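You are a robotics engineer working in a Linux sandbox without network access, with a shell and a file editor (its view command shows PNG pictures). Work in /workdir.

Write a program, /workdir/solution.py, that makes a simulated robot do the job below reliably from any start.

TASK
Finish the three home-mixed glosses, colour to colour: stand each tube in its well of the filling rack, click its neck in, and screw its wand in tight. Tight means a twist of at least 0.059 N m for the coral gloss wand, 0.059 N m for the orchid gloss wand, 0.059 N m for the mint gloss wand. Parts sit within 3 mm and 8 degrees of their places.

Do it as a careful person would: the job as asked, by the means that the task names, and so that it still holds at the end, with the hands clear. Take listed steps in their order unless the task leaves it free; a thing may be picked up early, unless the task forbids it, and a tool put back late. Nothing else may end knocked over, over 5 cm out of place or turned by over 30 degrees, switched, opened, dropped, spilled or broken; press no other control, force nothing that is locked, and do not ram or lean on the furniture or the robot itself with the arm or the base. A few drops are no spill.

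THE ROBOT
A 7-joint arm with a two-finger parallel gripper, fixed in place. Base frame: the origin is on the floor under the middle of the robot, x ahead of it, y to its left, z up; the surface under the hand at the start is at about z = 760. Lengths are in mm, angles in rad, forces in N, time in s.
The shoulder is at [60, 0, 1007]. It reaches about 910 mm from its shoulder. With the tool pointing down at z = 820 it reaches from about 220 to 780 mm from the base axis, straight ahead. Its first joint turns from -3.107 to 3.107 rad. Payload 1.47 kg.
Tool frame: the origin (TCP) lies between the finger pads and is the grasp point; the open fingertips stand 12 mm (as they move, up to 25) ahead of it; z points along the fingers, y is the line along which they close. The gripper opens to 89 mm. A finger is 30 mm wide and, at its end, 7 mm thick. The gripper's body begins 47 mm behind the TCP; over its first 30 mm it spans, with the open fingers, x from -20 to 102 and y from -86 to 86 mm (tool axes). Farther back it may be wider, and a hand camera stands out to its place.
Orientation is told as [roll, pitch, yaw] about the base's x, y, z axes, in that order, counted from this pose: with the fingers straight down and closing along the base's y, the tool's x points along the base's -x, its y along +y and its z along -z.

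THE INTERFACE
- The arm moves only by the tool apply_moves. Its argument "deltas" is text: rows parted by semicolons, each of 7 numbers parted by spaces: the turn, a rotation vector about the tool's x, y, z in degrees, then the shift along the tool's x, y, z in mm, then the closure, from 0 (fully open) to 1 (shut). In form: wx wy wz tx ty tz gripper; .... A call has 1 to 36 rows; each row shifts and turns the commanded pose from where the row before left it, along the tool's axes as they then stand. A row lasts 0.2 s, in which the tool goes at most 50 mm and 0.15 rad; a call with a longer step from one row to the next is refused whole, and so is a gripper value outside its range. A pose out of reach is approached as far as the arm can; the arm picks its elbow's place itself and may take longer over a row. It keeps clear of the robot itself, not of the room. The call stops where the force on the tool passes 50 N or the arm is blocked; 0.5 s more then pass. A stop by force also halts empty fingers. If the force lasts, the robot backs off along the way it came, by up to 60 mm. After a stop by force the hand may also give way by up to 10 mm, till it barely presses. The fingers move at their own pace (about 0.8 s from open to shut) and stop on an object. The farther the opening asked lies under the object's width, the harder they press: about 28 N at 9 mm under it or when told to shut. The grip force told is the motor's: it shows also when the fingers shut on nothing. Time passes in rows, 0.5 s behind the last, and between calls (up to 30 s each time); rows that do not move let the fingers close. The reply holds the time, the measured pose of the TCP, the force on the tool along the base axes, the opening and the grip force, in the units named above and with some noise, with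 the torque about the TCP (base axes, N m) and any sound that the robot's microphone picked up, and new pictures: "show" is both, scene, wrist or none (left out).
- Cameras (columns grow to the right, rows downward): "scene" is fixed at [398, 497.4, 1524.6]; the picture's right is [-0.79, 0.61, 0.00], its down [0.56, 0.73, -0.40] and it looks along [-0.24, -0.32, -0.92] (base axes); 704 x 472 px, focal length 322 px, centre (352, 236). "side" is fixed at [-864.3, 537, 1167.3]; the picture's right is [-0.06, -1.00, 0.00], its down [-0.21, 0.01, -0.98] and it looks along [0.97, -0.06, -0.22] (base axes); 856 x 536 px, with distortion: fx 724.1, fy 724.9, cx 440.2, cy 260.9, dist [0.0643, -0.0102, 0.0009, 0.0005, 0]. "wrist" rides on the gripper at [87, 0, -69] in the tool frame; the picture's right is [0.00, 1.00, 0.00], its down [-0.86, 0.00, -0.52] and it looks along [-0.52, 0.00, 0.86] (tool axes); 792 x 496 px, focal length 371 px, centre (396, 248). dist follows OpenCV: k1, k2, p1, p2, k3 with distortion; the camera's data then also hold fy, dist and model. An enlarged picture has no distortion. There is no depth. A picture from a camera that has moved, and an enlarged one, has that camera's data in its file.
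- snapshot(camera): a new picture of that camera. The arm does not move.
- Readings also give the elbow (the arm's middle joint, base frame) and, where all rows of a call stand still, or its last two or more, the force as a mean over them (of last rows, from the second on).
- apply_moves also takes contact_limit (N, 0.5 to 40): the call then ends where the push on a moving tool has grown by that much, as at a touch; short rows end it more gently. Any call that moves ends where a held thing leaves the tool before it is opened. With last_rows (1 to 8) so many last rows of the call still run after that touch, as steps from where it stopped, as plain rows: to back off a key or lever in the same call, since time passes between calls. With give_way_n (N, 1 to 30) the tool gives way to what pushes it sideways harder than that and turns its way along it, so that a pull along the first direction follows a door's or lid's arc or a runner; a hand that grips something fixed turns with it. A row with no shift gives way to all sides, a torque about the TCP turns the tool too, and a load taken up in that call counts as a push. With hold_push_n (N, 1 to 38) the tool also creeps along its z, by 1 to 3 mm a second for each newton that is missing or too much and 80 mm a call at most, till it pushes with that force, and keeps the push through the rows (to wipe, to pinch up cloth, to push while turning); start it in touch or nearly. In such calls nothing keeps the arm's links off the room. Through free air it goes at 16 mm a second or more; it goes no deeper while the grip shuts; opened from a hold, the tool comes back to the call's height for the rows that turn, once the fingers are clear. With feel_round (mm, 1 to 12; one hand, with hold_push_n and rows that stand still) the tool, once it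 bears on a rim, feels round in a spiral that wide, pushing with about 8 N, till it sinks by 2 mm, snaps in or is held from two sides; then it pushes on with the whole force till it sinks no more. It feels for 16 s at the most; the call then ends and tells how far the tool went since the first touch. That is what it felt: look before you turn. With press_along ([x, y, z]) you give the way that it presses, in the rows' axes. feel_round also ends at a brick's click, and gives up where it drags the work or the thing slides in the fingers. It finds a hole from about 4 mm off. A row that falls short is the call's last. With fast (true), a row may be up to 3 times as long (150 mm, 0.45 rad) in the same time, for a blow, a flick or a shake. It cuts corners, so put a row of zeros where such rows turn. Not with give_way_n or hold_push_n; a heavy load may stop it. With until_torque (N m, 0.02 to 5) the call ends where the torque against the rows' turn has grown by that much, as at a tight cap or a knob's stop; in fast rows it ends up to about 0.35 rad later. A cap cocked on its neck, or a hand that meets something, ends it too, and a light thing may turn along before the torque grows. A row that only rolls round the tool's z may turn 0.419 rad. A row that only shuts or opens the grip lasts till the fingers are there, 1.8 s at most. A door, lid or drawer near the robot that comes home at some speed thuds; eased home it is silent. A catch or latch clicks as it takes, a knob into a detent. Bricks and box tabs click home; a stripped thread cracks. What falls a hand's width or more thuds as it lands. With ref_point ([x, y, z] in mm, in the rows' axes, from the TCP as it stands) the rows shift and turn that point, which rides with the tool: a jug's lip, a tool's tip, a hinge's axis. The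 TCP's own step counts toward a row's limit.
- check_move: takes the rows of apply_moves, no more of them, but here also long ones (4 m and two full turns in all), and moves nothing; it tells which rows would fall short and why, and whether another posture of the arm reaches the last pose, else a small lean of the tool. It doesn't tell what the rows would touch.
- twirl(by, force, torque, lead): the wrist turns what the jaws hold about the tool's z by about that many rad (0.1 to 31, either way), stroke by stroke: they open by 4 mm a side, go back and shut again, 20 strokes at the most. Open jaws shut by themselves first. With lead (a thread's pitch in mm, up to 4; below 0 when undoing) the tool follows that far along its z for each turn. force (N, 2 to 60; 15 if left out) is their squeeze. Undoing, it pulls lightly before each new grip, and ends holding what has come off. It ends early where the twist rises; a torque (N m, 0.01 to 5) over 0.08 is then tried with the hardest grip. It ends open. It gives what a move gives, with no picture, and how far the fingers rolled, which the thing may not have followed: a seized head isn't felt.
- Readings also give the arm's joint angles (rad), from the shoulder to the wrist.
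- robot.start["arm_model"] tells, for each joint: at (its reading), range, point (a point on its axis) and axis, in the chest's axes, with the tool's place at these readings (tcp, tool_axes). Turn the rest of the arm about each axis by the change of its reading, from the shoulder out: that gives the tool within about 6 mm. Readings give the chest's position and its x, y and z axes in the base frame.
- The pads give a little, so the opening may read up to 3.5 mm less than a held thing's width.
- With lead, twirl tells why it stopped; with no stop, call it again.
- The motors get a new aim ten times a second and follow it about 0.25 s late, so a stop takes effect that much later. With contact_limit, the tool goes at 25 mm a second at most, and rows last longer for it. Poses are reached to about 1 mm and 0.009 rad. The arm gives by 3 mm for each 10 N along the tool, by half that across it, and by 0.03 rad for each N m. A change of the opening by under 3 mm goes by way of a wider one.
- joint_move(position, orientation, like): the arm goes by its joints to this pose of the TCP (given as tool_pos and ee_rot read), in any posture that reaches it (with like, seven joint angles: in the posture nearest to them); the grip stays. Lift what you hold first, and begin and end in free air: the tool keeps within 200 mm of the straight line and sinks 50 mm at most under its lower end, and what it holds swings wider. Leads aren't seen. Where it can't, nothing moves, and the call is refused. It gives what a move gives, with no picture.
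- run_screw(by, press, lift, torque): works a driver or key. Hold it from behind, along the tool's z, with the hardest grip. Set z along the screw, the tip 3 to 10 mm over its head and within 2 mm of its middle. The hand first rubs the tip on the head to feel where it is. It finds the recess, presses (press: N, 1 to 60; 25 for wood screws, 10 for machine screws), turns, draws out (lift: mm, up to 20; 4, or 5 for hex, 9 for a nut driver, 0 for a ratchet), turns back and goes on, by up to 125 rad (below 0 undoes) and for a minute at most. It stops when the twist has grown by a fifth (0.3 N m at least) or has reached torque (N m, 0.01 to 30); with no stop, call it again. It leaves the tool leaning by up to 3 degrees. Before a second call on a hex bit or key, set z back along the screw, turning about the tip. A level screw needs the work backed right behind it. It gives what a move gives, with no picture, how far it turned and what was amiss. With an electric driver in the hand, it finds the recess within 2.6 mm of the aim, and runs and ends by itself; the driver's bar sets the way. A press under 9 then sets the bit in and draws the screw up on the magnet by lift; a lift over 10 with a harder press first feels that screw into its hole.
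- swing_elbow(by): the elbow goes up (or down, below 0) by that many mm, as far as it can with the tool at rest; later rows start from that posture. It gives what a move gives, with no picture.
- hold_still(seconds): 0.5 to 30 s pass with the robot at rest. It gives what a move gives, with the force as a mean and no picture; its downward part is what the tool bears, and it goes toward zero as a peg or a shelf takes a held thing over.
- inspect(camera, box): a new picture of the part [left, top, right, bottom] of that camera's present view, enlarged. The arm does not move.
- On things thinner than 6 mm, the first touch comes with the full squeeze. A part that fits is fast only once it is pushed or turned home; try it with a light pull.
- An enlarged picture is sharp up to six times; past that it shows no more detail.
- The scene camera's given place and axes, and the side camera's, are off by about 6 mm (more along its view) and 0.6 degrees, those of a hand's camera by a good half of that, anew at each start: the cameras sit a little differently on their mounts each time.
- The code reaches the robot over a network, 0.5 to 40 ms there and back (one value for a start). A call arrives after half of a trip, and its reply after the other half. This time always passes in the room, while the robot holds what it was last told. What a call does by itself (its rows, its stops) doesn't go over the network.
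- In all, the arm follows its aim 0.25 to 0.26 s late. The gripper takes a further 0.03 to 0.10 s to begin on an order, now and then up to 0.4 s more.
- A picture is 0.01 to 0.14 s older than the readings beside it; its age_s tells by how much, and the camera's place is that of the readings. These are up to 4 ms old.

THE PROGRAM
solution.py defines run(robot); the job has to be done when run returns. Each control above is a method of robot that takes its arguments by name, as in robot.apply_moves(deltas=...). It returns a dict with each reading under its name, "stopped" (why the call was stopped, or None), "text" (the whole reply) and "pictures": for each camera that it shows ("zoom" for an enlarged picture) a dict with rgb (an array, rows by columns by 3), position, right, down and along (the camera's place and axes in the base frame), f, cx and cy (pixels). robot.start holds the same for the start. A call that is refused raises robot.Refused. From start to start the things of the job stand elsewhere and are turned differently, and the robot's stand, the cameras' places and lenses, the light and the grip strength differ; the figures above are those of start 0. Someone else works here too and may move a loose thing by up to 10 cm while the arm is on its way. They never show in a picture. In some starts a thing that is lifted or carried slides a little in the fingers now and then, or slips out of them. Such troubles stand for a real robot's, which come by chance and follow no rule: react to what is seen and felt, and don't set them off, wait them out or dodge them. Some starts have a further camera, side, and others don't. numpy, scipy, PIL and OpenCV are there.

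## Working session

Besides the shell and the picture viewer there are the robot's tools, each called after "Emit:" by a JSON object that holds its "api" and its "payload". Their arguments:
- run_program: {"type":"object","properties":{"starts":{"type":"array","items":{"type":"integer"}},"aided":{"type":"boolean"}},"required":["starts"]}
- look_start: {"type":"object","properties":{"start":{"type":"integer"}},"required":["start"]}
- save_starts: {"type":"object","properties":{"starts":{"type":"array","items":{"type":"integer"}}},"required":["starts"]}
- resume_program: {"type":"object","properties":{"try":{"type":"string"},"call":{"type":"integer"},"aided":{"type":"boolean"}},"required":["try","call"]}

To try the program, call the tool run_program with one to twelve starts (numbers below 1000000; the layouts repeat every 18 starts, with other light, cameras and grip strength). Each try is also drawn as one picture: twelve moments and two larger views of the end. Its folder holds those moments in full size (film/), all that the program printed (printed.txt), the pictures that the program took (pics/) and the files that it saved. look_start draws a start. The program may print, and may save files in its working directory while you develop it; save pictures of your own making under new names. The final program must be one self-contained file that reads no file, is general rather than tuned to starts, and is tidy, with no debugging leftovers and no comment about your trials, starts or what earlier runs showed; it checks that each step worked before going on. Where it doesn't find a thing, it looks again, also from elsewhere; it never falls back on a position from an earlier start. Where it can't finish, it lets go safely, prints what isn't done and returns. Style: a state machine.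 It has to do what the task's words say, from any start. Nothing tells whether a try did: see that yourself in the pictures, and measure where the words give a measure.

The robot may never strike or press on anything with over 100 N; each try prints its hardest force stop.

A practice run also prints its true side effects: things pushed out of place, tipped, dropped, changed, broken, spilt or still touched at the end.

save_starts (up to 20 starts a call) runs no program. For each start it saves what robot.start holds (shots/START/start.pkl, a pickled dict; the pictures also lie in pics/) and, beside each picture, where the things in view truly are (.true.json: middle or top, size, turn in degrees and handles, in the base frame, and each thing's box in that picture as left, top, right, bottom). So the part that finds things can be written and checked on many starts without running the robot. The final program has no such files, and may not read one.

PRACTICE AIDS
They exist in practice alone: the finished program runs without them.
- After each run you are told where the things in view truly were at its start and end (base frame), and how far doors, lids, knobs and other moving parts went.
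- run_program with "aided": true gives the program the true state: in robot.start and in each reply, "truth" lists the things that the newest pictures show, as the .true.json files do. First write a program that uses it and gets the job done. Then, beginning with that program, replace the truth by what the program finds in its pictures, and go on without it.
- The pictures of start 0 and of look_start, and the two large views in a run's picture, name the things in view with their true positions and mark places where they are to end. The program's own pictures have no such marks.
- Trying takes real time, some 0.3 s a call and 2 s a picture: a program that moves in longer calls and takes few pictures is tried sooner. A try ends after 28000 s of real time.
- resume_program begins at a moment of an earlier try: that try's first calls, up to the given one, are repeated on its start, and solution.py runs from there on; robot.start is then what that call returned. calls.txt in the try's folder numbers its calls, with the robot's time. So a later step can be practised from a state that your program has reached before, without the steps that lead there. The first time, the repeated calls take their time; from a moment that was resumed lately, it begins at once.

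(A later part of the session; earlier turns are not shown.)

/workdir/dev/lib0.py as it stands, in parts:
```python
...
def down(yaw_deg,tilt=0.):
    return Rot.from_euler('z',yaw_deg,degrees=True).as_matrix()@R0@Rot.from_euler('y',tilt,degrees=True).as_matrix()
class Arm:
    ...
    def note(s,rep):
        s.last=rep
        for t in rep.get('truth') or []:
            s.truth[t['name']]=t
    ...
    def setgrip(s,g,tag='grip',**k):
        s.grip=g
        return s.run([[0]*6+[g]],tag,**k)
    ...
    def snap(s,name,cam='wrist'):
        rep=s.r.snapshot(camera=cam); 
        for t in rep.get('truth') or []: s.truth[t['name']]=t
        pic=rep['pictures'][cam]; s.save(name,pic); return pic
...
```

View /workdir/m.png

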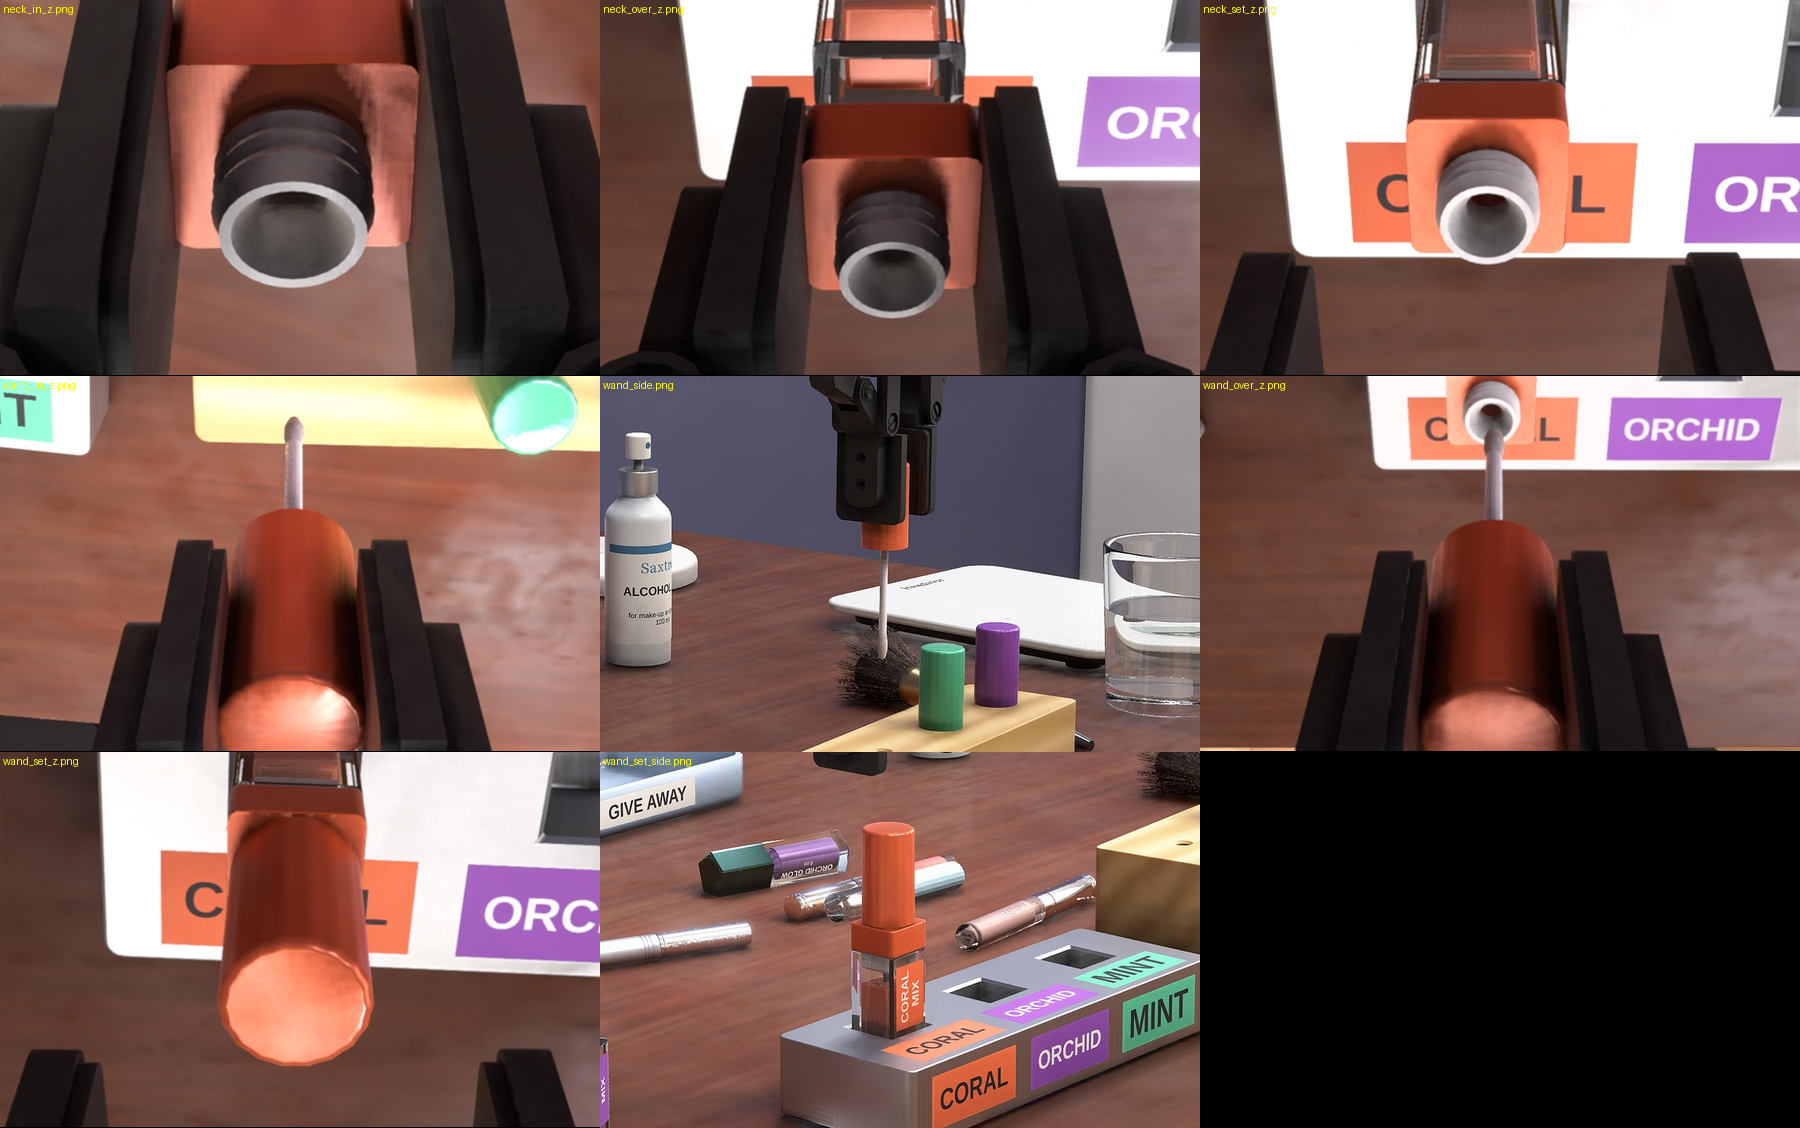

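```bash
cd /workdir; tail -14 runs/006_start0/calls.txt; cat > dev/e6.py <<'E'
def run(robot):
    a=Arm(robot); T=a.truth; pr=a.pr; a.pr=lambda t:None
    a.grip=.64
    def mz(n=8):
        m=[]
        for i in range(n): a.note(robot.hold_still(seconds=.5)); m.append(a.last['moment'][2])
        return np.mean(m)
    print('free',mz())
    a.run([[0,0,-20,0,0,0,.64]]*4)
    print('free',mz())
    a.setgrip(1); print('grip',mz())
    tot=0
    for i in range(26):
        d=2 if i<14 else 5
        tot+=d
        rep=a.run([[0,0,d,0,0,0,1]]); h=rep.get('heard'); m=mz(6)
        s=''
        if i%2: a.snap('x'); s=[T['coral gloss '+n]['yaw'] for n in ('wand','neck','tube')]+T['coral gloss wand']['foot_top_z']
        print(tot,round(np.degrees(a.last['ee_rot'][2]),1),round(m,3),h,s)
E
cat dev/lib0.py dev/e6.py > solution.py
```

```text
53 67.6 s inspect
54 75.5 s apply_moves
55 76.7 s apply_moves
56 77.8 s apply_moves
57 77.9 s snapshot
58 118.7 s twirl
59 118.7 s snapshot
60 138.6 s twirl
61 138.6 s snapshot
62 140.2 s apply_moves
63 141.2 s apply_moves
64 141.2 s snapshot
65 141.6 s inspect
66 142.0 s inspect
```

Emit:
{"api": "resume_program", "payload": {"try": "runs/006_start0", "call": 61, "aided": true}}

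```text
start 0: the program ran to its end; ended at 364 s after 221 calls; force stops 0; side effects: mix coral wand is still touched; picture: runs/007_start0/film.png
truly, at the start (base frame, mm): coral gloss tube middle [126.0, 585.0, 795.0], turned -19.0 degrees; orchid gloss tube middle [179.0, 567.0, 795.0], turned -19.0 degrees; mint gloss tube middle [73.0, 603.0, 795.0], turned -19.0 degrees; coral gloss neck middle [161.0, 514.0, 782.0], turned -19.0 degrees; coral gloss wand middle [453.0, 295.0, 815.0], turned -38.0 degrees; orchid gloss neck middle [55.0, 550.0, 782.0], turned -19.0 degrees; orchid gloss wand middle [540.0, 224.0, 815.0], turned -38.0 degrees; mint gloss neck middle [108.0, 532.0, 782.0], turned -19.0 degrees; mint gloss wand middle [497.0, 259.0, 815.0], turned -38.0 degrees; tube board middle [117.0, 558.0, 768.0], turned -19.0 degrees; filling rack middle [322.0, 393.0, 777.0], turned -45.0 degrees
truly, at the end (base frame, mm): coral gloss tube middle [284.0, 443.0, 797.0], turned -49.0 degrees; orchid gloss tube middle [179.0, 566.0, 795.0], turned -19.0 degrees; mint gloss tube middle [73.0, 602.0, 795.0], turned -19.0 degrees; coral gloss neck middle [284.0, 443.0, 832.0], turned -49.0 degrees; coral gloss wand middle [284.0, 443.0, 831.0], turned 155.0 degrees; orchid gloss neck middle [55.0, 550.0, 782.0], turned -19.0 degrees; orchid gloss wand middle [540.0, 224.0, 815.0], turned -38.0 degrees; mint gloss neck middle [108.0, 531.0, 782.0], turned -19.0 degrees; mint gloss wand middle [497.0, 259.0, 815.0], turned -38.0 degrees; filling rack middle [322.0, 393.0, 777.0], turned -45.0 degrees; peach mini lip gloss middle [337.0, 639.0, 767.0], turned 6.0 degrees; tube board middle [117.0, 558.0, 768.0], turned -19.0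 degrees; pink mini lip gloss middle [352.0, 640.0, 766.0], turned 6.0 degrees; dusty rose lip gloss middle [364.0, 652.0, 767.0], turned 5.0 degrees; pearl lip oil middle [408.0, 633.0, 769.0], turned 5.0 degrees; plum lip gloss middle [380.0, 648.0, 767.0], turned 5.0 degrees
free -0.005
free -0.01125
grip -0.005000000000000001
2 -37.5 -0.01 None 
4 -38.8 0.265 None [155.0, -49.0, -48.0, 786.0, 876.0]
6 -40.8 0.313 None 
8 -42.8 0.317 None [155.0, -49.0, -49.0, 786.0, 876.0]
10 -45.1 0.292 None 
12 -47.2 0.257 None [155.0, -49.0, -48.0, 786.0, 876.0]
14 -48.7 0.273 None 
16 -51.0 0.265 None [155.0, -49.0, -49.0, 786.0, 876.0]
18 -52.9 0.275 None 
20 -55.1 0.302 None [155.0, -49.0, -49.0, 786.0, 876.0]
22 -57.0 0.307 None 
24 -58.7 0.34 None [155.0, -49.0, -49.0, 786.0, 876.0]
26 -61.1 0.257 None 
28 -63.2 0.237 None [155.0, -49.0, -49.0, 786.0, 876.0]
33 -67.8 0.278 None 
38 -72.8 0.308 None [155.0, -49.0, -49.0, 786.0, 876.0]
43 -78.2 0.23 None 
48 -83.0 0.265 None [155.0, -49.0, -49.0, 786.0, 876.0]
53 -87.8 0.32 None 
58 -92.8 0.252 None [155.0, -49.0, -49.0, 786.0, 876.0]
63 -97.7 0.268 None 
68 -103.0 0.298 None [155.0, -49.0, -49.0, 786.0, 876.0]
73 -107.8 0.262 None 
78 -113.2 0.263 None [155.0, -49.0, -49.0, 786.0, 876.0]
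83 -117.9 0.292 None 
88 -122.9 0.283 None [155.0, -49.0, -49.0, 786.0, 876.0]
```

```bash
cd /workdir; cat > dev/e6.py <<'E'
def run(robot):
    a=Arm(robot); T=a.truth; pr=a.pr; a.pr=lambda t:None
    a.grip=.64
    def mz(n=8):
        m=[]
        for i in range(n): a.note(robot.hold_still(seconds=.5)); m.append(a.last['moment'][2])
        return np.mean(m)
    def st(tag):
        a.snap('x'); print(tag,round(np.degrees(a.last['ee_rot'][2]),1),[T['coral gloss '+n]['yaw'] for n in ('wand','neck','tube')]+T['coral gloss wand']['foot_top_z'],a.last['opening'])
    print(robot.start['text'])
    st('begin')
    a.run([[0,0,-20,0,0,0,.64]]*4); st('back')
    a.setgrip(1); st('grip')
    for i in range(10):
        rep=a.run([[0,0,.7,0,0,0,1]]); m=mz(6); st(round(m,3))
E
cat dev/lib0.py dev/e6.py > solution.py; tail -3 runs/007_start0/calls.txt; sed -n 55,64p runs/007_start0/calls.txt
```

```text
280 362.7 s hold_still
281 363.8 s hold_still
282 363.8 s snapshot
55 75.5 s apply_moves
56 76.7 s apply_moves
57 76.7 s snapshot
58 117.5 s twirl
59 117.5 s snapshot
60 149.7 s twirl
61 149.7 s snapshot
62 150.8 s hold_still
63 151.8 s hold_still
64 152.8 s hold_still
```

Emit:
{"api": "resume_program", "payload": {"try": "runs/006_start0", "call": 60, "aided": true}}

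```text
start 0: the program ran to its end; ended at 227 s after 85 calls; force stops 0; side effects: mix coral wand is still touched; picture: runs/008_start0/film.png
truly, at the start (base frame, mm): coral gloss tube middle [126.0, 585.0, 795.0], turned -19.0 degrees; orchid gloss tube middle [179.0, 567.0, 795.0], turned -19.0 degrees; mint gloss tube middle [73.0, 603.0, 795.0], turned -19.0 degrees; coral gloss neck middle [161.0, 514.0, 782.0], turned -19.0 degrees; coral gloss wand middle [453.0, 295.0, 815.0], turned -38.0 degrees; orchid gloss neck middle [55.0, 550.0, 782.0], turned -19.0 degrees; orchid gloss wand middle [540.0, 224.0, 815.0], turned -38.0 degrees; mint gloss neck middle [108.0, 532.0, 782.0], turned -19.0 degrees; mint gloss wand middle [497.0, 259.0, 815.0], turned -38.0 degrees; tube board middle [117.0, 558.0, 768.0], turned -19.0 degrees; filling rack middle [322.0, 393.0, 777.0], turned -45.0 degrees
truly, at the end (base frame, mm): coral gloss tube middle [284.0, 443.0, 797.0], turned -49.0 degrees; orchid gloss tube middle [179.0, 566.0, 795.0], turned -19.0 degrees; mint gloss tube middle [73.0, 602.0, 795.0], turned -19.0 degrees; coral gloss neck middle [284.0, 443.0, 832.0], turned -49.0 degrees; coral gloss wand middle [284.0, 443.0, 831.0], turned 155.0 degrees; orchid gloss neck middle [55.0, 550.0, 782.0], turned -19.0 degrees; orchid gloss wand middle [540.0, 224.0, 815.0], turned -38.0 degrees; mint gloss neck middle [108.0, 531.0, 782.0], turned -19.0 degrees; mint gloss wand middle [497.0, 259.0, 815.0], turned -38.0 degrees; filling rack middle [322.0, 393.0, 777.0], turned -45.0 degrees; peach mini lip gloss middle [337.0, 639.0, 767.0], turned 6.0 degrees; tube board middle [117.0, 558.0, 768.0], turned -19.0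 degrees; pink mini lip gloss middle [352.0, 640.0, 766.0], turned 6.0 degrees; dusty rose lip gloss middle [364.0, 652.0, 767.0], turned 5.0 degrees; pearl lip oil middle [408.0, 633.0, 769.0], turned 5.0 degrees; plum lip gloss middle [380.0, 648.0, 767.0], turned 5.0 degrees
time: 149.7
tool_pos: [284.6, 442.6, 877.7]
ee_rot: [-0.007, -0.011, -2.013]
ft_force: [-0.4, 0.6, 0.1]
mean force: [0.2, 0.01, -0.05]
moment: [-0.03, -0.02, -0.01]
opening: 31.8
gripper_force: 0.0
joint angles: [0.956, 0.201, 0.148, 2.063, -0.028, 0.89, -0.009]
elbow: [117.3, 93.7, 1280.9]
chest position: [0.1, -0.0, 1006.9]
chest axes: [[1.0, 0.0, 0.0], [0.0, 1.0, 0.0], [0.0, 0.0, 1.0]]
fingers rolled: 3.159
strokes: 4
stopped: the twist at the wrist rose to the torque asked for
begin -115.3 [159.0, -46.0, -46.0, 786.0, 876.0] 31.8
back -35.5 [159.0, -46.0, -46.0, 786.0, 876.0] 31.8
grip -35.4 [159.0, -46.0, -46.0, 786.0, 876.0] 20.9
0.002 -36.2 [158.0, -47.0, -47.0, 786.0, 876.0] 20.9
0.007 -36.7 [157.0, -47.0, -47.0, 786.0, 876.0] 20.9
-0.01 -37.5 [156.0, -48.0, -48.0, 786.0, 876.0] 20.9
0.023 -38.0 [156.0, -48.0, -48.0, 786.0, 876.0] 20.9
0.175 -38.4 [156.0, -48.0, -48.0, 786.0, 876.0] 20.9
0.268 -39.1 [155.0, -49.0, -48.0, 786.0, 876.0] 20.9
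0.305 -39.9 [155.0, -49.0, -49.0, 786.0, 876.0] 20.9
0.292 -40.7 [155.0, -49.0, -49.0, 786.0, 876.0] 20.9
0.313 -41.2 [155.0, -49.0, -49.0, 786.0, 876.0] 20.9
0.325 -41.7 [155.0, -49.0, -49.0, 786.0, 876.0] 20.9
```

```bash
cd /workdir; cat > dev/p_head.py <<'E'
"""Finish three lip glosses: tube into its well, neck clicked in, wand screwed tight.

Lengths are in mm, angles in rad, forces in N. Places are in the base frame unless noted.
"""
import itertools
from dataclasses import dataclass, field

import cv2
import numpy as np
from scipy.optimize import least_squares
from scipy.spatial.transform import Rotation

UP = np.array([0.0, 0.0, 1.0])
DEG = np.pi / 180

# The hand.
TOOL_DOWN = np.diag([-1.0, 1.0, -1.0])
CAMERA_PLACE = np.array([86.6, 0.0, -69.4])
CAMERA_AXES = np.array([[0.0, 1.0, 0.0], [-0.856, 0.0, -0.517], [-0.517, 0.0, 0.856]]).T
FINGER_REACH = 25.0
FULL_OPENING = 89.0


def turn(axis, angle):
    return Rotation.from_euler(axis, angle).as_matrix()


def tool_axes(yaw, lean=0.0):
    """Fingers down, turned by yaw, then leant about the closing line, away from the camera."""
    return turn("z", yaw) @ TOOL_DOWN @ turn("y", -lean)


def wrap(angle, period=2 * np.pi):
    return (angle + period / 2) % period - period / 2


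def at_height(point, z):
    return np.array([point[0], point[1], z], float)
E
python3 - <<'E'
import numpy as np
exec(open('/workdir/dev/p_head.py').read())
exec(open('/workdir/dev/lib0.py').read())
print(np.round(down(-135,25),2)); print(np.round(tool_axes(-135*DEG,25*DEG),2))
E
```

```text
[[ 0.64  0.71  0.3 ]
 [ 0.64 -0.71  0.3 ]
 [ 0.42  0.   -0.91]]
[[ 0.64  0.71 -0.3 ]
 [ 0.64 -0.71 -0.3 ]
 [-0.42  0.   -0.91]]
```

```bash
cd /workdir; python3 - <<'E'
s=open('dev/p_head.py').read()
s=s.replace('turn("y", -lean)','turn("y", lean)').replace("away from the camera.","towards the camera's side.")
open('dev/p_head.py','w').write(s)
E
cat > dev/p_arm.py <<'E'


class Setback(Exception):
    """A step did not work out; the state machine looks again and retries."""


class Arm:
    """Moves the tool between poses (place, yaw, lean) and tracks the commanded pose."""

    SHOULDER = np.array([60.0, 0.0, 1007.0])
    WRIST_BACK, WRIST_OFFSET, LONGEST_STRETCH = 247.0, 76.0, 630.0

    def __init__(self, robot):
        self.robot = robot
        self.reading = robot.start
        self.closure = 0.0
        self.adopt_measured_pose()

    @property
    def measured_place(self):
        return np.array(self.reading["tool_pos"], float)

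    @property
    def measured_axes(self):
        return turn("xyz", self.reading["ee_rot"]) @ TOOL_DOWN

    def adopt_measured_pose(self):
        self.place, self.axes = self.measured_place, self.measured_axes
        joints = self.reading["joint angles"]
        winding = joints[0] + joints[2] * np.cos(joints[1]) - joints[6] - np.pi
        self.yaw = winding + wrap(np.arctan2(-self.axes[0, 1], self.axes[1, 1]) - winding)
        self.lean = np.arctan2(self.axes[2, 0], -self.axes[2, 2])

    def bearing(self, point):
        return np.arctan2(point[1] - self.SHOULDER[1], point[0] - self.SHOULDER[0])

    def easy_yaw(self, point, yaw=None, period=2 * np.pi):
        """The yaw (or its equivalent) that keeps the last joint nearest to its middle."""
        middle = self.bearing(point) - np.pi
        return middle if yaw is None else middle + wrap(yaw - middle, period)

    def reaches(self, place, yaw, lean=0.0):
        along = tool_axes(yaw, lean)[:, 2]
        wrist = place - self.WRIST_BACK * along - self.SHOULDER
        axial = wrist @ along
        radial = np.linalg.norm(wrist - axial * along) - self.WRIST_OFFSET
        return 200 < np.hypot(axial, radial) < self.LONGEST_STRETCH

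    def send(self, rows, **options):
        """Runs the rows; True if all of them ran."""
        for first in range(0, len(rows), 36):
            text = "; ".join(" ".join(f"{v:.4f}" for v in row) for row in rows[first:first + 36])
            self.reading = self.robot.apply_moves(deltas=text, **options)
            if self.reading["stopped"] or "out of reach" in self.reading["text"]:
                return False
        return True

    def still_rows(self, count):
        return [[0.0] * 6 + [self.closure]] * count

    def move(self, place, yaw=None, lean=None, step=40.0, settle=1, **options):
        """A straight move; True if it went all the way."""
        place = np.array(place, float)
        yaw = self.yaw if yaw is None else yaw
        lean = self.lean if lean is None else lean
        swing = np.hypot(yaw - self.yaw, lean - self.lean)
        count = int(max(np.linalg.norm(place - self.place) / step, swing / 0.12)) + 1
        shift, rows, axes = (place - self.place) / count, [], self.axes
        for share in np.arange(1, count + 1) / count:
            after = tool_axes(self.yaw + share * (yaw - self.yaw), self.lean + share * (lean - self.lean))
            spin = Rotation.from_matrix(axes.T @ after).as_rotvec(degrees=True)
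            spin *= min(1.0, 8.5 / (np.linalg.norm(spin) + 1e-9))
            rows.append([*spin, *(axes.T @ shift), self.closure])
            axes = axes @ Rotation.from_rotvec(spin, degrees=True).as_matrix()
        guarded = "contact_limit" in options
        if self.send(rows + self.still_rows(0 if guarded else settle), **options):
            self.place, self.axes, self.yaw, self.lean = place, axes, yaw, lean
            if settle and np.linalg.norm(self.reading["ft_force"]) < 2:
                self.blend_in_measured_pose()
            return True
        if guarded and swing < DEG and "changed by as much" in str(self.reading["stopped"]):
            line = shift / np.linalg.norm(shift)
            self.place = self.place + line * ((self.measured_place - self.place) @ line)
        else:
            self.adopt_measured_pose()
        return False

    def blend_in_measured_pose(self, share=0.35):
        self.place = self.place + share * (self.measured_place - self.place)
        error = Rotation.from_matrix(self.axes.T @ self.measured_axes).as_rotvec()
        self.axes = self.axes @ Rotation.from_rotvec(share * error).as_matrix()

    def go(self, place, yaw=None, lean=None, **options):
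        """A move through free air, which has to arrive."""
        if not self.move(place, yaw, lean, **options):
            raise Setback(f"the move stopped short ({self.reading['stopped'] or 'out of reach'})")

    def set_opening(self, width):
        self.closure = float(np.clip(1 - width / FULL_OPENING, 0, 1))
        self.send(self.still_rows(1))
        return self.reading["opening"]
E
cat > dev/e7.py <<'E'

import pickle
from PIL import Image
def run(robot):
    log=open('log.txt','w')
    def P(*x): print(*x,file=log,flush=True)
    a=Arm(robot); T={}
    def note(rep):
        for t in rep.get('truth') or []: T[t['name']]=t
    note(robot.start)
    n=[0]
    def c(nm): return np.array(T[nm]['centre'],float)
    def pr(tag):
        r=a.reading; P(tag,r['time'],r['tool_pos'],'F',r['ft_force'],'op',r['opening'],r.get('heard'),(r['stopped'] or '')[:70])
    def pic(name,pt=None,half=100):
        if pt is None: rep=robot.snapshot(camera='wrist'); p=rep['pictures']['wrist']
        else:
            q=CAMERA_AXES.T@(a.measured_axes.T@(pt-a.measured_place)-CAMERA_PLACE); u,v=q[:2]/q[2]*370.7+[396,248]
            v=np.clip(v,half,496-half);u=np.clip(u,half*1.6,792-half*1.6)
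            rep=robot.inspect(camera='wrist',box=[int(u-half*1.6),int(v-half),int(u+half*1.6),int(v+half)]); p=rep['pictures']['zoom']
        note(rep); n[0]+=1
        pickle.dump(dict(pic=p,rep={k:v for k,v in a.reading.items() if k!='pictures'},T=dict(T),truth=rep.get('truth')),open(f'{n[0]:03d}_{name}.pkl','wb'))
    def view(name,pt,yaw,lean,dist,half):
        R=tool_axes(yaw,lean); p=pt-R@(CAMERA_PLACE+CAMERA_AXES@[0,-.15*dist,dist])
        if not a.reaches(p,yaw,lean): P('unreach',name); return
        a.go(p,yaw,lean,settle=2); pic(name+'_full') if name.endswith('0') else None; pic(name,pt,half)
    def held(nm,tag):
        t=T[nm]; P('   held',tag,np.round(a.measured_axes.T@(c(nm)-a.measured_place),1),t['yaw'],t['tilt'],'op',a.reading['opening'])
    try:
        for az in (25,65):
            az*=DEG; a.go([60+470*np.cos(az),470*np.sin(az),1090],az-np.pi,22*DEG,settle=2); pic('survey')
        rack=c('filling rack')+[0,0,17]; rack[:2]=np.round(rack[:2]/35.355)*35.355+(rack[:2]-np.round(rack[:2]/35.355)*35.355)
        for i,(y,l,d,h) in enumerate(((-45,18,300,140),(-135,24,300,90),(-135,0,230,115),(-225,-15,300,140),(-225,20,300,140))):
            view(f'cal{i}',rack,y*DEG,l*DEG,d,h)
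        u=np.array([1,-1,0])/2**.5; v=np.array([1,1,0])/2**.5
        for kind in ('tube','neck','wand'):
          for col,k in (('coral',-62),('orchid',0),('mint',62)):
            nm=f'{col} gloss {kind}'; w=rack+k*u+9*v
            base='wand block' if kind=='wand' else 'tube board'
            ctr=c('mint gloss wand')+[0,0,35] if kind=='wand' else c('tube board')+[0,0,18]
            a.go(at_height(a.place,max(a.place[2],940)))
            view(f'top_{kind}_{col}0',ctr,(T[nm]['yaw']-90)*DEG,22*DEG,260,110)
            for attempt in range(3):
                t=c(nm); yaw=(T[nm]['yaw']-90)*DEG; top=T[nm]['foot_top_z'][1]
                gz=top+dict(tube=3,neck=7,wand=0)[kind]; lift=dict(tube=50,neck=50,wand=70)[kind]
                for lean in np.arange(0,30,4)*DEG:
                    g=at_height(t,gz-15)-15*tool_axes(yaw,lean)[:,2]
                    if a.reaches(g,yaw,lean) and a.reaches(g+lift*UP,yaw,lean): break
                a.set_opening(38)
                a.go(at_height(g,top+40),yaw,lean,settle=2); pic(f'hover_{kind}_{col}')
                P(nm,'lean',round(lean/DEG),'moved',c(nm)-t)
                if np.linalg.norm(c(nm)-t)<3: break
            a.move(g,step=8,contact_limit=4); pr('down'); a.set_opening(0)
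            ok=a.move(g+lift*UP,step=15); pr('lift'); R=a.axes
            pic(f'held_{kind}_{col}',a.place+R@[0,0,dict(tube=25,neck=15,wand=35)[kind]],dict(tube=85,neck=60,wand=100)[kind]); held(nm,'lifted')
            if not ok: P('LOST',T[nm]); pic('lost'); continue
            off=g-at_height(t,top); off=turn('z',-135*DEG-yaw)@off
            final=dict(tube=826,neck=846,wand=881)[kind]; hang=dict(tube=26,neck=8,wand=55)[kind]
            over=at_height(w,final+hang+8)+off
            ok=a.move(at_height(a.place,max(over[2],dict(tube=905,neck=885,wand=945)[kind])),step=20) and a.move(at_height(over,a.place[2]),-135*DEG,step=25) and a.move(over,settle=2); pr('carry')
            pic(f'over_{kind}_{col}',a.place+a.axes@[0,0,dict(tube=35,neck=25,wand=45)[kind]],dict(tube=85,neck=70,wand=100)[kind]); held(nm,'over')
            if not ok: P('LOST',T[nm]); pic('lost'); continue
            a.move(over-(hang+14)*UP,step=2,contact_limit=dict(tube=12,neck=15,wand=6)[kind]); pr('insert'); P('   short by',round(a.measured_place[2]-final-off[2],1))
            if kind=='wand':
                import time; t0=time.time()
                a.reading=robot.twirl(by=20,lead=2.0,torque=0.075); a.adopt_measured_pose(); P(a.reading['text'].split('\n')[-3:],a.reading['time'],time.time()-t0)
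            a.set_opening(38); a.go(a.place+45*UP); a.go(a.place,-135*DEG,0,settle=2)
            pic(f'set_{kind}_{col}',at_height(w,final-15),70); P('   set',T[nm])
    except Setback as e:
        P('setback',e)
E
cat dev/p_head.py dev/p_arm.py dev/e7.py > solution.py
```

```text
(no output)
```

Emit:
{"api": "run_program", "payload": {"starts": [1,2,8,9,14,6], "aided": true}}

```text
start 1: the program ran to its end; ended at 411 s after 198 calls; force stops 0; side effects: none; picture: runs/009_start1/film.png
truly, at the start (base frame, mm): coral gloss tube middle [146.0, 667.0, 795.0], turned -45.0 degrees; orchid gloss tube middle [185.0, 628.0, 795.0], turned -45.0 degrees; mint gloss tube middle [106.0, 707.0, 795.0], turned -45.0 degrees; coral gloss neck middle [146.0, 588.0, 782.0], turned -45.0 degrees; coral gloss wand middle [478.0, 329.0, 815.0], turned -57.0 degrees; orchid gloss neck middle [66.0, 667.0, 782.0], turned -45.0 degrees; orchid gloss wand middle [536.0, 234.0, 815.0], turned -57.0 degrees; mint gloss neck middle [106.0, 627.0, 782.0], turned -45.0 degrees; mint gloss wand middle [507.0, 282.0, 815.0], turned -57.0 degrees; tube board middle [126.0, 647.0, 768.0], turned -45.0 degrees; filling rack middle [322.0, 463.0, 777.0], turned -45.0 degrees
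truly, at the end (base frame, mm): coral gloss tube middle [284.0, 513.0, 797.0], turned -46.0 degrees; orchid gloss tube middle [328.0, 469.0, 797.0], turned -45.0 degrees; mint gloss tube middle [372.0, 426.0, 797.0], turned -46.0 degrees; coral gloss neck middle [284.0, 513.0, 832.0], turned -46.0 degrees; coral gloss wand middle [284.0, 513.0, 831.0], turned -43.0 degrees; orchid gloss neck middle [328.0, 469.0, 832.0], turned -45.0 degrees; orchid gloss wand middle [328.0, 469.0, 831.0], turned -45.0 degrees; mint gloss neck middle [372.0, 426.0, 832.0], turned -46.0 degrees; mint gloss wand middle [372.0, 426.0, 831.0], turned 165.0 degrees; filling rack middle [322.0, 463.0, 777.0], turned -45.0 degrees; nude lip gloss middle [526.0, 434.0, 767.0], turned -129.0 degrees; wand block middle [507.0, 282.0, 791.0], turned -58.0 degrees; nude lip gloss wand middle [541.0, 422.0, 767.0], turned -129.0 degrees; slim cherry lipstick middle [506.0, 583.0, 766.0], turned 23.0 degrees; clear lip gloss middle [570.0, 497.0, 767.0], turned -139.0 degrees; coral lip gloss wand middle [588.0, 499.0, 767.0], turned 41.0 degrees

start 2: the program ran to its end; ended at 404 s after 198 calls; force stops 0; side effects: none; picture: runs/009_start2/film.png
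truly, at the start (base frame, mm): coral gloss tube middle [305.0, 525.0, 795.0], turned -45.0 degrees; orchid gloss tube middle [344.0, 485.0, 795.0], turned -45.0 degrees; mint gloss tube middle [265.0, 565.0, 795.0], turned -45.0 degrees; coral gloss neck middle [305.0, 446.0, 782.0], turned -45.0 degrees; coral gloss wand middle [678.0, 223.0, 815.0], turned -69.0 degrees; orchid gloss neck middle [226.0, 525.0, 782.0], turned -45.0 degrees; orchid gloss wand middle [716.0, 117.0, 815.0], turned -69.0 degrees; mint gloss neck middle [265.0, 485.0, 782.0], turned -45.0 degrees; mint gloss wand middle [697.0, 170.0, 815.0], turned -69.0 degrees; wand block middle [697.0, 170.0, 791.0], turned -71.0 degrees
truly, at the end (base frame, mm): coral gloss tube middle [461.0, 407.0, 797.0], turned -45.0 degrees; orchid gloss tube middle [504.0, 363.0, 797.0], turned -45.0 degrees; mint gloss tube middle [549.0, 320.0, 797.0], turned -45.0 degrees; coral gloss neck middle [461.0, 407.0, 832.0], turned -44.0 degrees; coral gloss wand middle [461.0, 407.0, 831.0], turned -45.0 degrees; orchid gloss neck middle [504.0, 363.0, 832.0], turned -45.0 degrees; orchid gloss wand middle [504.0, 363.0, 831.0], turned 121.0 degrees; mint gloss neck middle [549.0, 320.0, 832.0], turned -45.0 degrees; mint gloss wand middle [549.0, 320.0, 831.0], turned -45.0 degrees; filling rack middle [498.0, 357.0, 777.0], turned -45.0 degrees; nude lip gloss middle [703.0, 328.0, 767.0], turned -129.0 degrees; nude lip gloss wand middle [718.0, 316.0, 767.0], turned -129.0 degrees; wand block middle [697.0, 170.0, 791.0], turned -71.0 degrees; slim cherry lipstick middle [683.0, 477.0, 766.0], turned 23.0 degrees; clear lip gloss middle [747.0, 391.0, 767.0], turned -139.0 degrees; coral lip gloss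 wand middle [765.0, 393.0, 767.0], turned 41.0 degrees

start 8: the program ran to its end; ended at 372 s after 192 calls; force stops 0; side effects: none; picture: runs/009_start8/film.png
truly, at the start (base frame, mm): coral gloss tube middle [286.0, 651.0, 795.0], turned -51.0 degrees; orchid gloss tube middle [322.0, 608.0, 795.0], turned -51.0 degrees; mint gloss tube middle [251.0, 694.0, 795.0], turned -51.0 degrees; coral gloss neck middle [279.0, 572.0, 782.0], turned -51.0 degrees; coral gloss wand middle [605.0, 294.0, 815.0], turned -29.0 degrees; orchid gloss neck middle [207.0, 659.0, 782.0], turned -51.0 degrees; orchid gloss wand middle [702.0, 238.0, 815.0], turned -29.0 degrees; mint gloss neck middle [243.0, 615.0, 782.0], turned -51.0 degrees; mint gloss wand middle [653.0, 266.0, 815.0], turned -29.0 degrees; tube board middle [265.0, 633.0, 768.0], turned -51.0 degrees
truly, at the end (base frame, mm): coral gloss tube middle [286.0, 651.0, 795.0], turned -50.0 degrees; orchid gloss tube middle [470.0, 470.0, 797.0], turned -45.0 degrees; mint gloss tube middle [513.0, 426.0, 797.0], turned -45.0 degrees; coral gloss neck middle [425.0, 514.0, 794.0], turned -45.0 degrees; coral gloss wand middle [493.0, 662.0, 771.0], turned -32.0 degrees; orchid gloss neck middle [470.0, 470.0, 832.0], turned -45.0 degrees; orchid gloss wand middle [470.0, 470.0, 831.0], turned 164.0 degrees; mint gloss neck middle [513.0, 426.0, 832.0], turned -45.0 degrees; mint gloss wand middle [513.0, 426.0, 831.0], turned -44.0 degrees; filling rack middle [463.0, 463.0, 777.0], turned -45.0 degrees; nude lip gloss middle [668.0, 434.0, 767.0], turned -129.0 degrees; nude lip gloss wand middle [682.0, 422.0, 767.0], turned -129.0 degrees; wand block middle [653.0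, 266.0, 791.0], turned -30.0 degrees; slim cherry lipstick middle [647.0, 583.0, 766.0], turned 23.0 degrees; clear lip gloss middle [711.0, 497.0, 767.0], turned -139.0 degrees; coral lip gloss wand middle [730.0, 499.0, 767.0], turned 41.0 degrees

start 9: the program ran to its end; ended at 370 s after 193 calls; force stops 0; side effects: none; picture: runs/009_start9/film.png
truly, at the start (base frame, mm): coral gloss tube middle [278.0, 453.0, 795.0], turned -63.0 degrees; orchid gloss tube middle [304.0, 403.0, 795.0], turned -63.0 degrees; mint gloss tube middle [252.0, 503.0, 795.0], turned -63.0 degrees; coral gloss neck middle [254.0, 378.0, 782.0], turned -63.0 degrees; coral gloss wand middle [546.0, 121.0, 815.0], turned -18.0 degrees; orchid gloss neck middle [203.0, 477.0, 782.0], turned -63.0 degrees; orchid gloss wand middle [651.0, 84.0, 815.0], turned -18.0 degrees; mint gloss neck middle [228.0, 428.0, 782.0], turned -63.0 degrees; mint gloss wand middle [598.0, 103.0, 815.0], turned -18.0 degrees; tube board middle [253.0, 440.0, 768.0], turned -63.0 degrees; filling rack middle [428.0, 287.0, 777.0], turned -45.0 degrees
truly, at the end (base frame, mm): coral gloss tube middle [390.0, 337.0, 797.0], turned -45.0 degrees; orchid gloss tube middle [434.0, 293.0, 797.0], turned -48.0 degrees; mint gloss tube middle [224.0, 543.0, 781.0], turned 117.0 degrees; coral gloss neck middle [390.0, 337.0, 832.0], turned -45.0 degrees; coral gloss wand middle [390.0, 337.0, 831.0], turned -44.0 degrees; orchid gloss neck middle [434.0, 293.0, 832.0], turned -51.0 degrees; orchid gloss wand middle [434.0, 293.0, 830.0], turned -51.0 degrees; mint gloss neck middle [476.0, 250.0, 798.0], turned -46.0 degrees; mint gloss wand middle [449.0, 214.0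, 795.0], turned -75.0 degrees; filling rack middle [428.0, 287.0, 777.0], turned -45.0 degrees; nude lip gloss middle [632.0, 258.0, 767.0], turned -129.0 degrees; wand block middle [599.0, 102.0, 791.0], turned -19.0 degrees; nude lip gloss wand middle [647.0, 246.0, 767.0], turned -129.0 degrees; slim cherry lipstick middle [612.0, 407.0, 766.0], turned 23.0 degrees; clear lip gloss middle [676.0, 320.0, 767.0], turned -139.0 degrees; coral lip gloss wand middle [694.0, 322.0, 767.0], turned 41.0 degrees

start 14: the program ran to its end; ended at 412 s after 195 calls; force stops 0; side effects: none; picture: runs/009_start14/film.png
truly, at the start (base frame, mm): coral gloss tube middle [302.0, 658.0, 795.0], turned -38.0 degrees; orchid gloss tube middle [346.0, 624.0, 795.0], turned -38.0 degrees; mint gloss tube middle [257.0, 692.0, 795.0], turned -38.0 degrees; coral gloss neck middle [311.0, 579.0, 782.0], turned -38.0 degrees; coral gloss wand middle [598.0, 355.0, 815.0], turned -44.0 degrees; orchid gloss neck middle [223.0, 648.0, 782.0], turned -38.0 degrees; orchid gloss wand middle [677.0, 276.0, 815.0], turned -44.0 degrees; mint gloss neck middle [267.0, 614.0, 782.0], turned -38.0 degrees; mint gloss wand middle [637.0, 315.0, 815.0], turned -44.0 degrees
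truly, at the end (base frame, mm): coral gloss tube middle [425.0, 514.0, 797.0], turned -46.0 degrees; orchid gloss tube middle [470.0, 470.0, 797.0], turned -46.0 degrees; mint gloss tube middle [513.0, 426.0, 797.0], turned -45.0 degrees; coral gloss neck middle [425.0, 514.0, 832.0], turned -46.0 degrees; coral gloss wand middle [425.0, 514.0, 831.0], turned -43.0 degrees; orchid gloss neck middle [470.0, 470.0, 832.0], turned -46.0 degrees; orchid gloss wand middle [470.0, 470.0, 831.0], turned -45.0 degrees; mint gloss neck middle [513.0, 426.0, 832.0], turned -45.0 degrees; mint gloss wand middle [513.0, 426.0, 831.0], turned -47.0 degrees; filling rack middle [463.0, 463.0, 777.0], turned -45.0 degrees; wand block middle [628.0, 331.0, 791.0], turned -48.0 degrees; nude lip gloss middle [668.0, 434.0, 767.0], turned -129.0 degrees; nude lip gloss wand middle [682.0, 422.0, 767.0], turned -129.0 degrees; slim cherry lipstick middle [647.0, 583.0, 766.0], turned 23.0 degrees; clear lip gloss middle [711.0, 497.0, 767.0], turned -139.0 degrees; coral lip gloss wand middle [730.0, 499.0, 767.0], turned 41.0 degrees

start 6: the program ran to its end; ended at 408 s after 195 calls; force stops 0; side effects: none; picture: runs/009_start6/film.png
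truly, at the start (base frame, mm): coral gloss tube middle [259.0, 601.0, 795.0], turned -74.0 degrees; orchid gloss tube middle [274.0, 548.0, 795.0], turned -74.0 degrees; mint gloss tube middle [243.0, 655.0, 795.0], turned -74.0 degrees; coral gloss neck middle [220.0, 532.0, 782.0], turned -74.0 degrees; coral gloss wand middle [551.0, 278.0, 815.0], turned -49.0 degrees; orchid gloss neck middle [189.0, 640.0, 782.0], turned -74.0 degrees; orchid gloss wand middle [623.0, 191.0, 815.0], turned -49.0 degrees; mint gloss neck middle [205.0, 586.0, 782.0], turned -74.0 degrees; mint gloss wand middle [587.0, 235.0, 815.0], turned -49.0 degrees; wand block middle [587.0, 234.0, 791.0], turned -50.0 degrees; filling rack middle [428.0, 428.0, 777.0], turned -45.0 degrees; nude lip gloss wand middle [647.0, 387.0, 767.0], turned -129.0 degrees; nude lip gloss middle [632.0, 399.0, 767.0], turned -129.0 degrees
truly, at the end (base frame, mm): coral gloss tube middle [390.0, 478.0, 797.0], turned -44.0 degrees; orchid gloss tube middle [434.0, 434.0, 797.0], turned -46.0 degrees; mint gloss tube middle [477.0, 391.0, 797.0], turned -45.0 degrees; coral gloss neck middle [390.0, 478.0, 832.0], turned -44.0 degrees; coral gloss wand middle [390.0, 478.0, 831.0], turned -41.0 degrees; orchid gloss neck middle [434.0, 434.0, 832.0], turned -46.0 degrees; orchid gloss wand middle [434.0, 434.0, 831.0], turned -46.0 degrees; mint gloss neck middle [477.0, 391.0, 832.0], turned -45.0 degrees; mint gloss wand middle [477.0, 391.0, 831.0], turned -45.0 degrees; filling rack middle [428.0, 428.0, 777.0], turned -45.0 degrees; wand block middle [571.0, 246.0, 791.0], turned -48.0 degrees; nude lip gloss middle [632.0, 399.0, 767.0], turned -129.0 degrees; nude lip gloss wand middle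 [647.0, 387.0, 767.0], turned -129.0 degrees; slim cherry lipstick middle [612.0, 548.0, 766.0], turned 23.0 degrees; clear lip gloss middle [676.0, 462.0, 767.0], turned -139.0 degrees; coral lip gloss wand middle [694.0, 463.0, 767.0], turned 41.0 degrees
```

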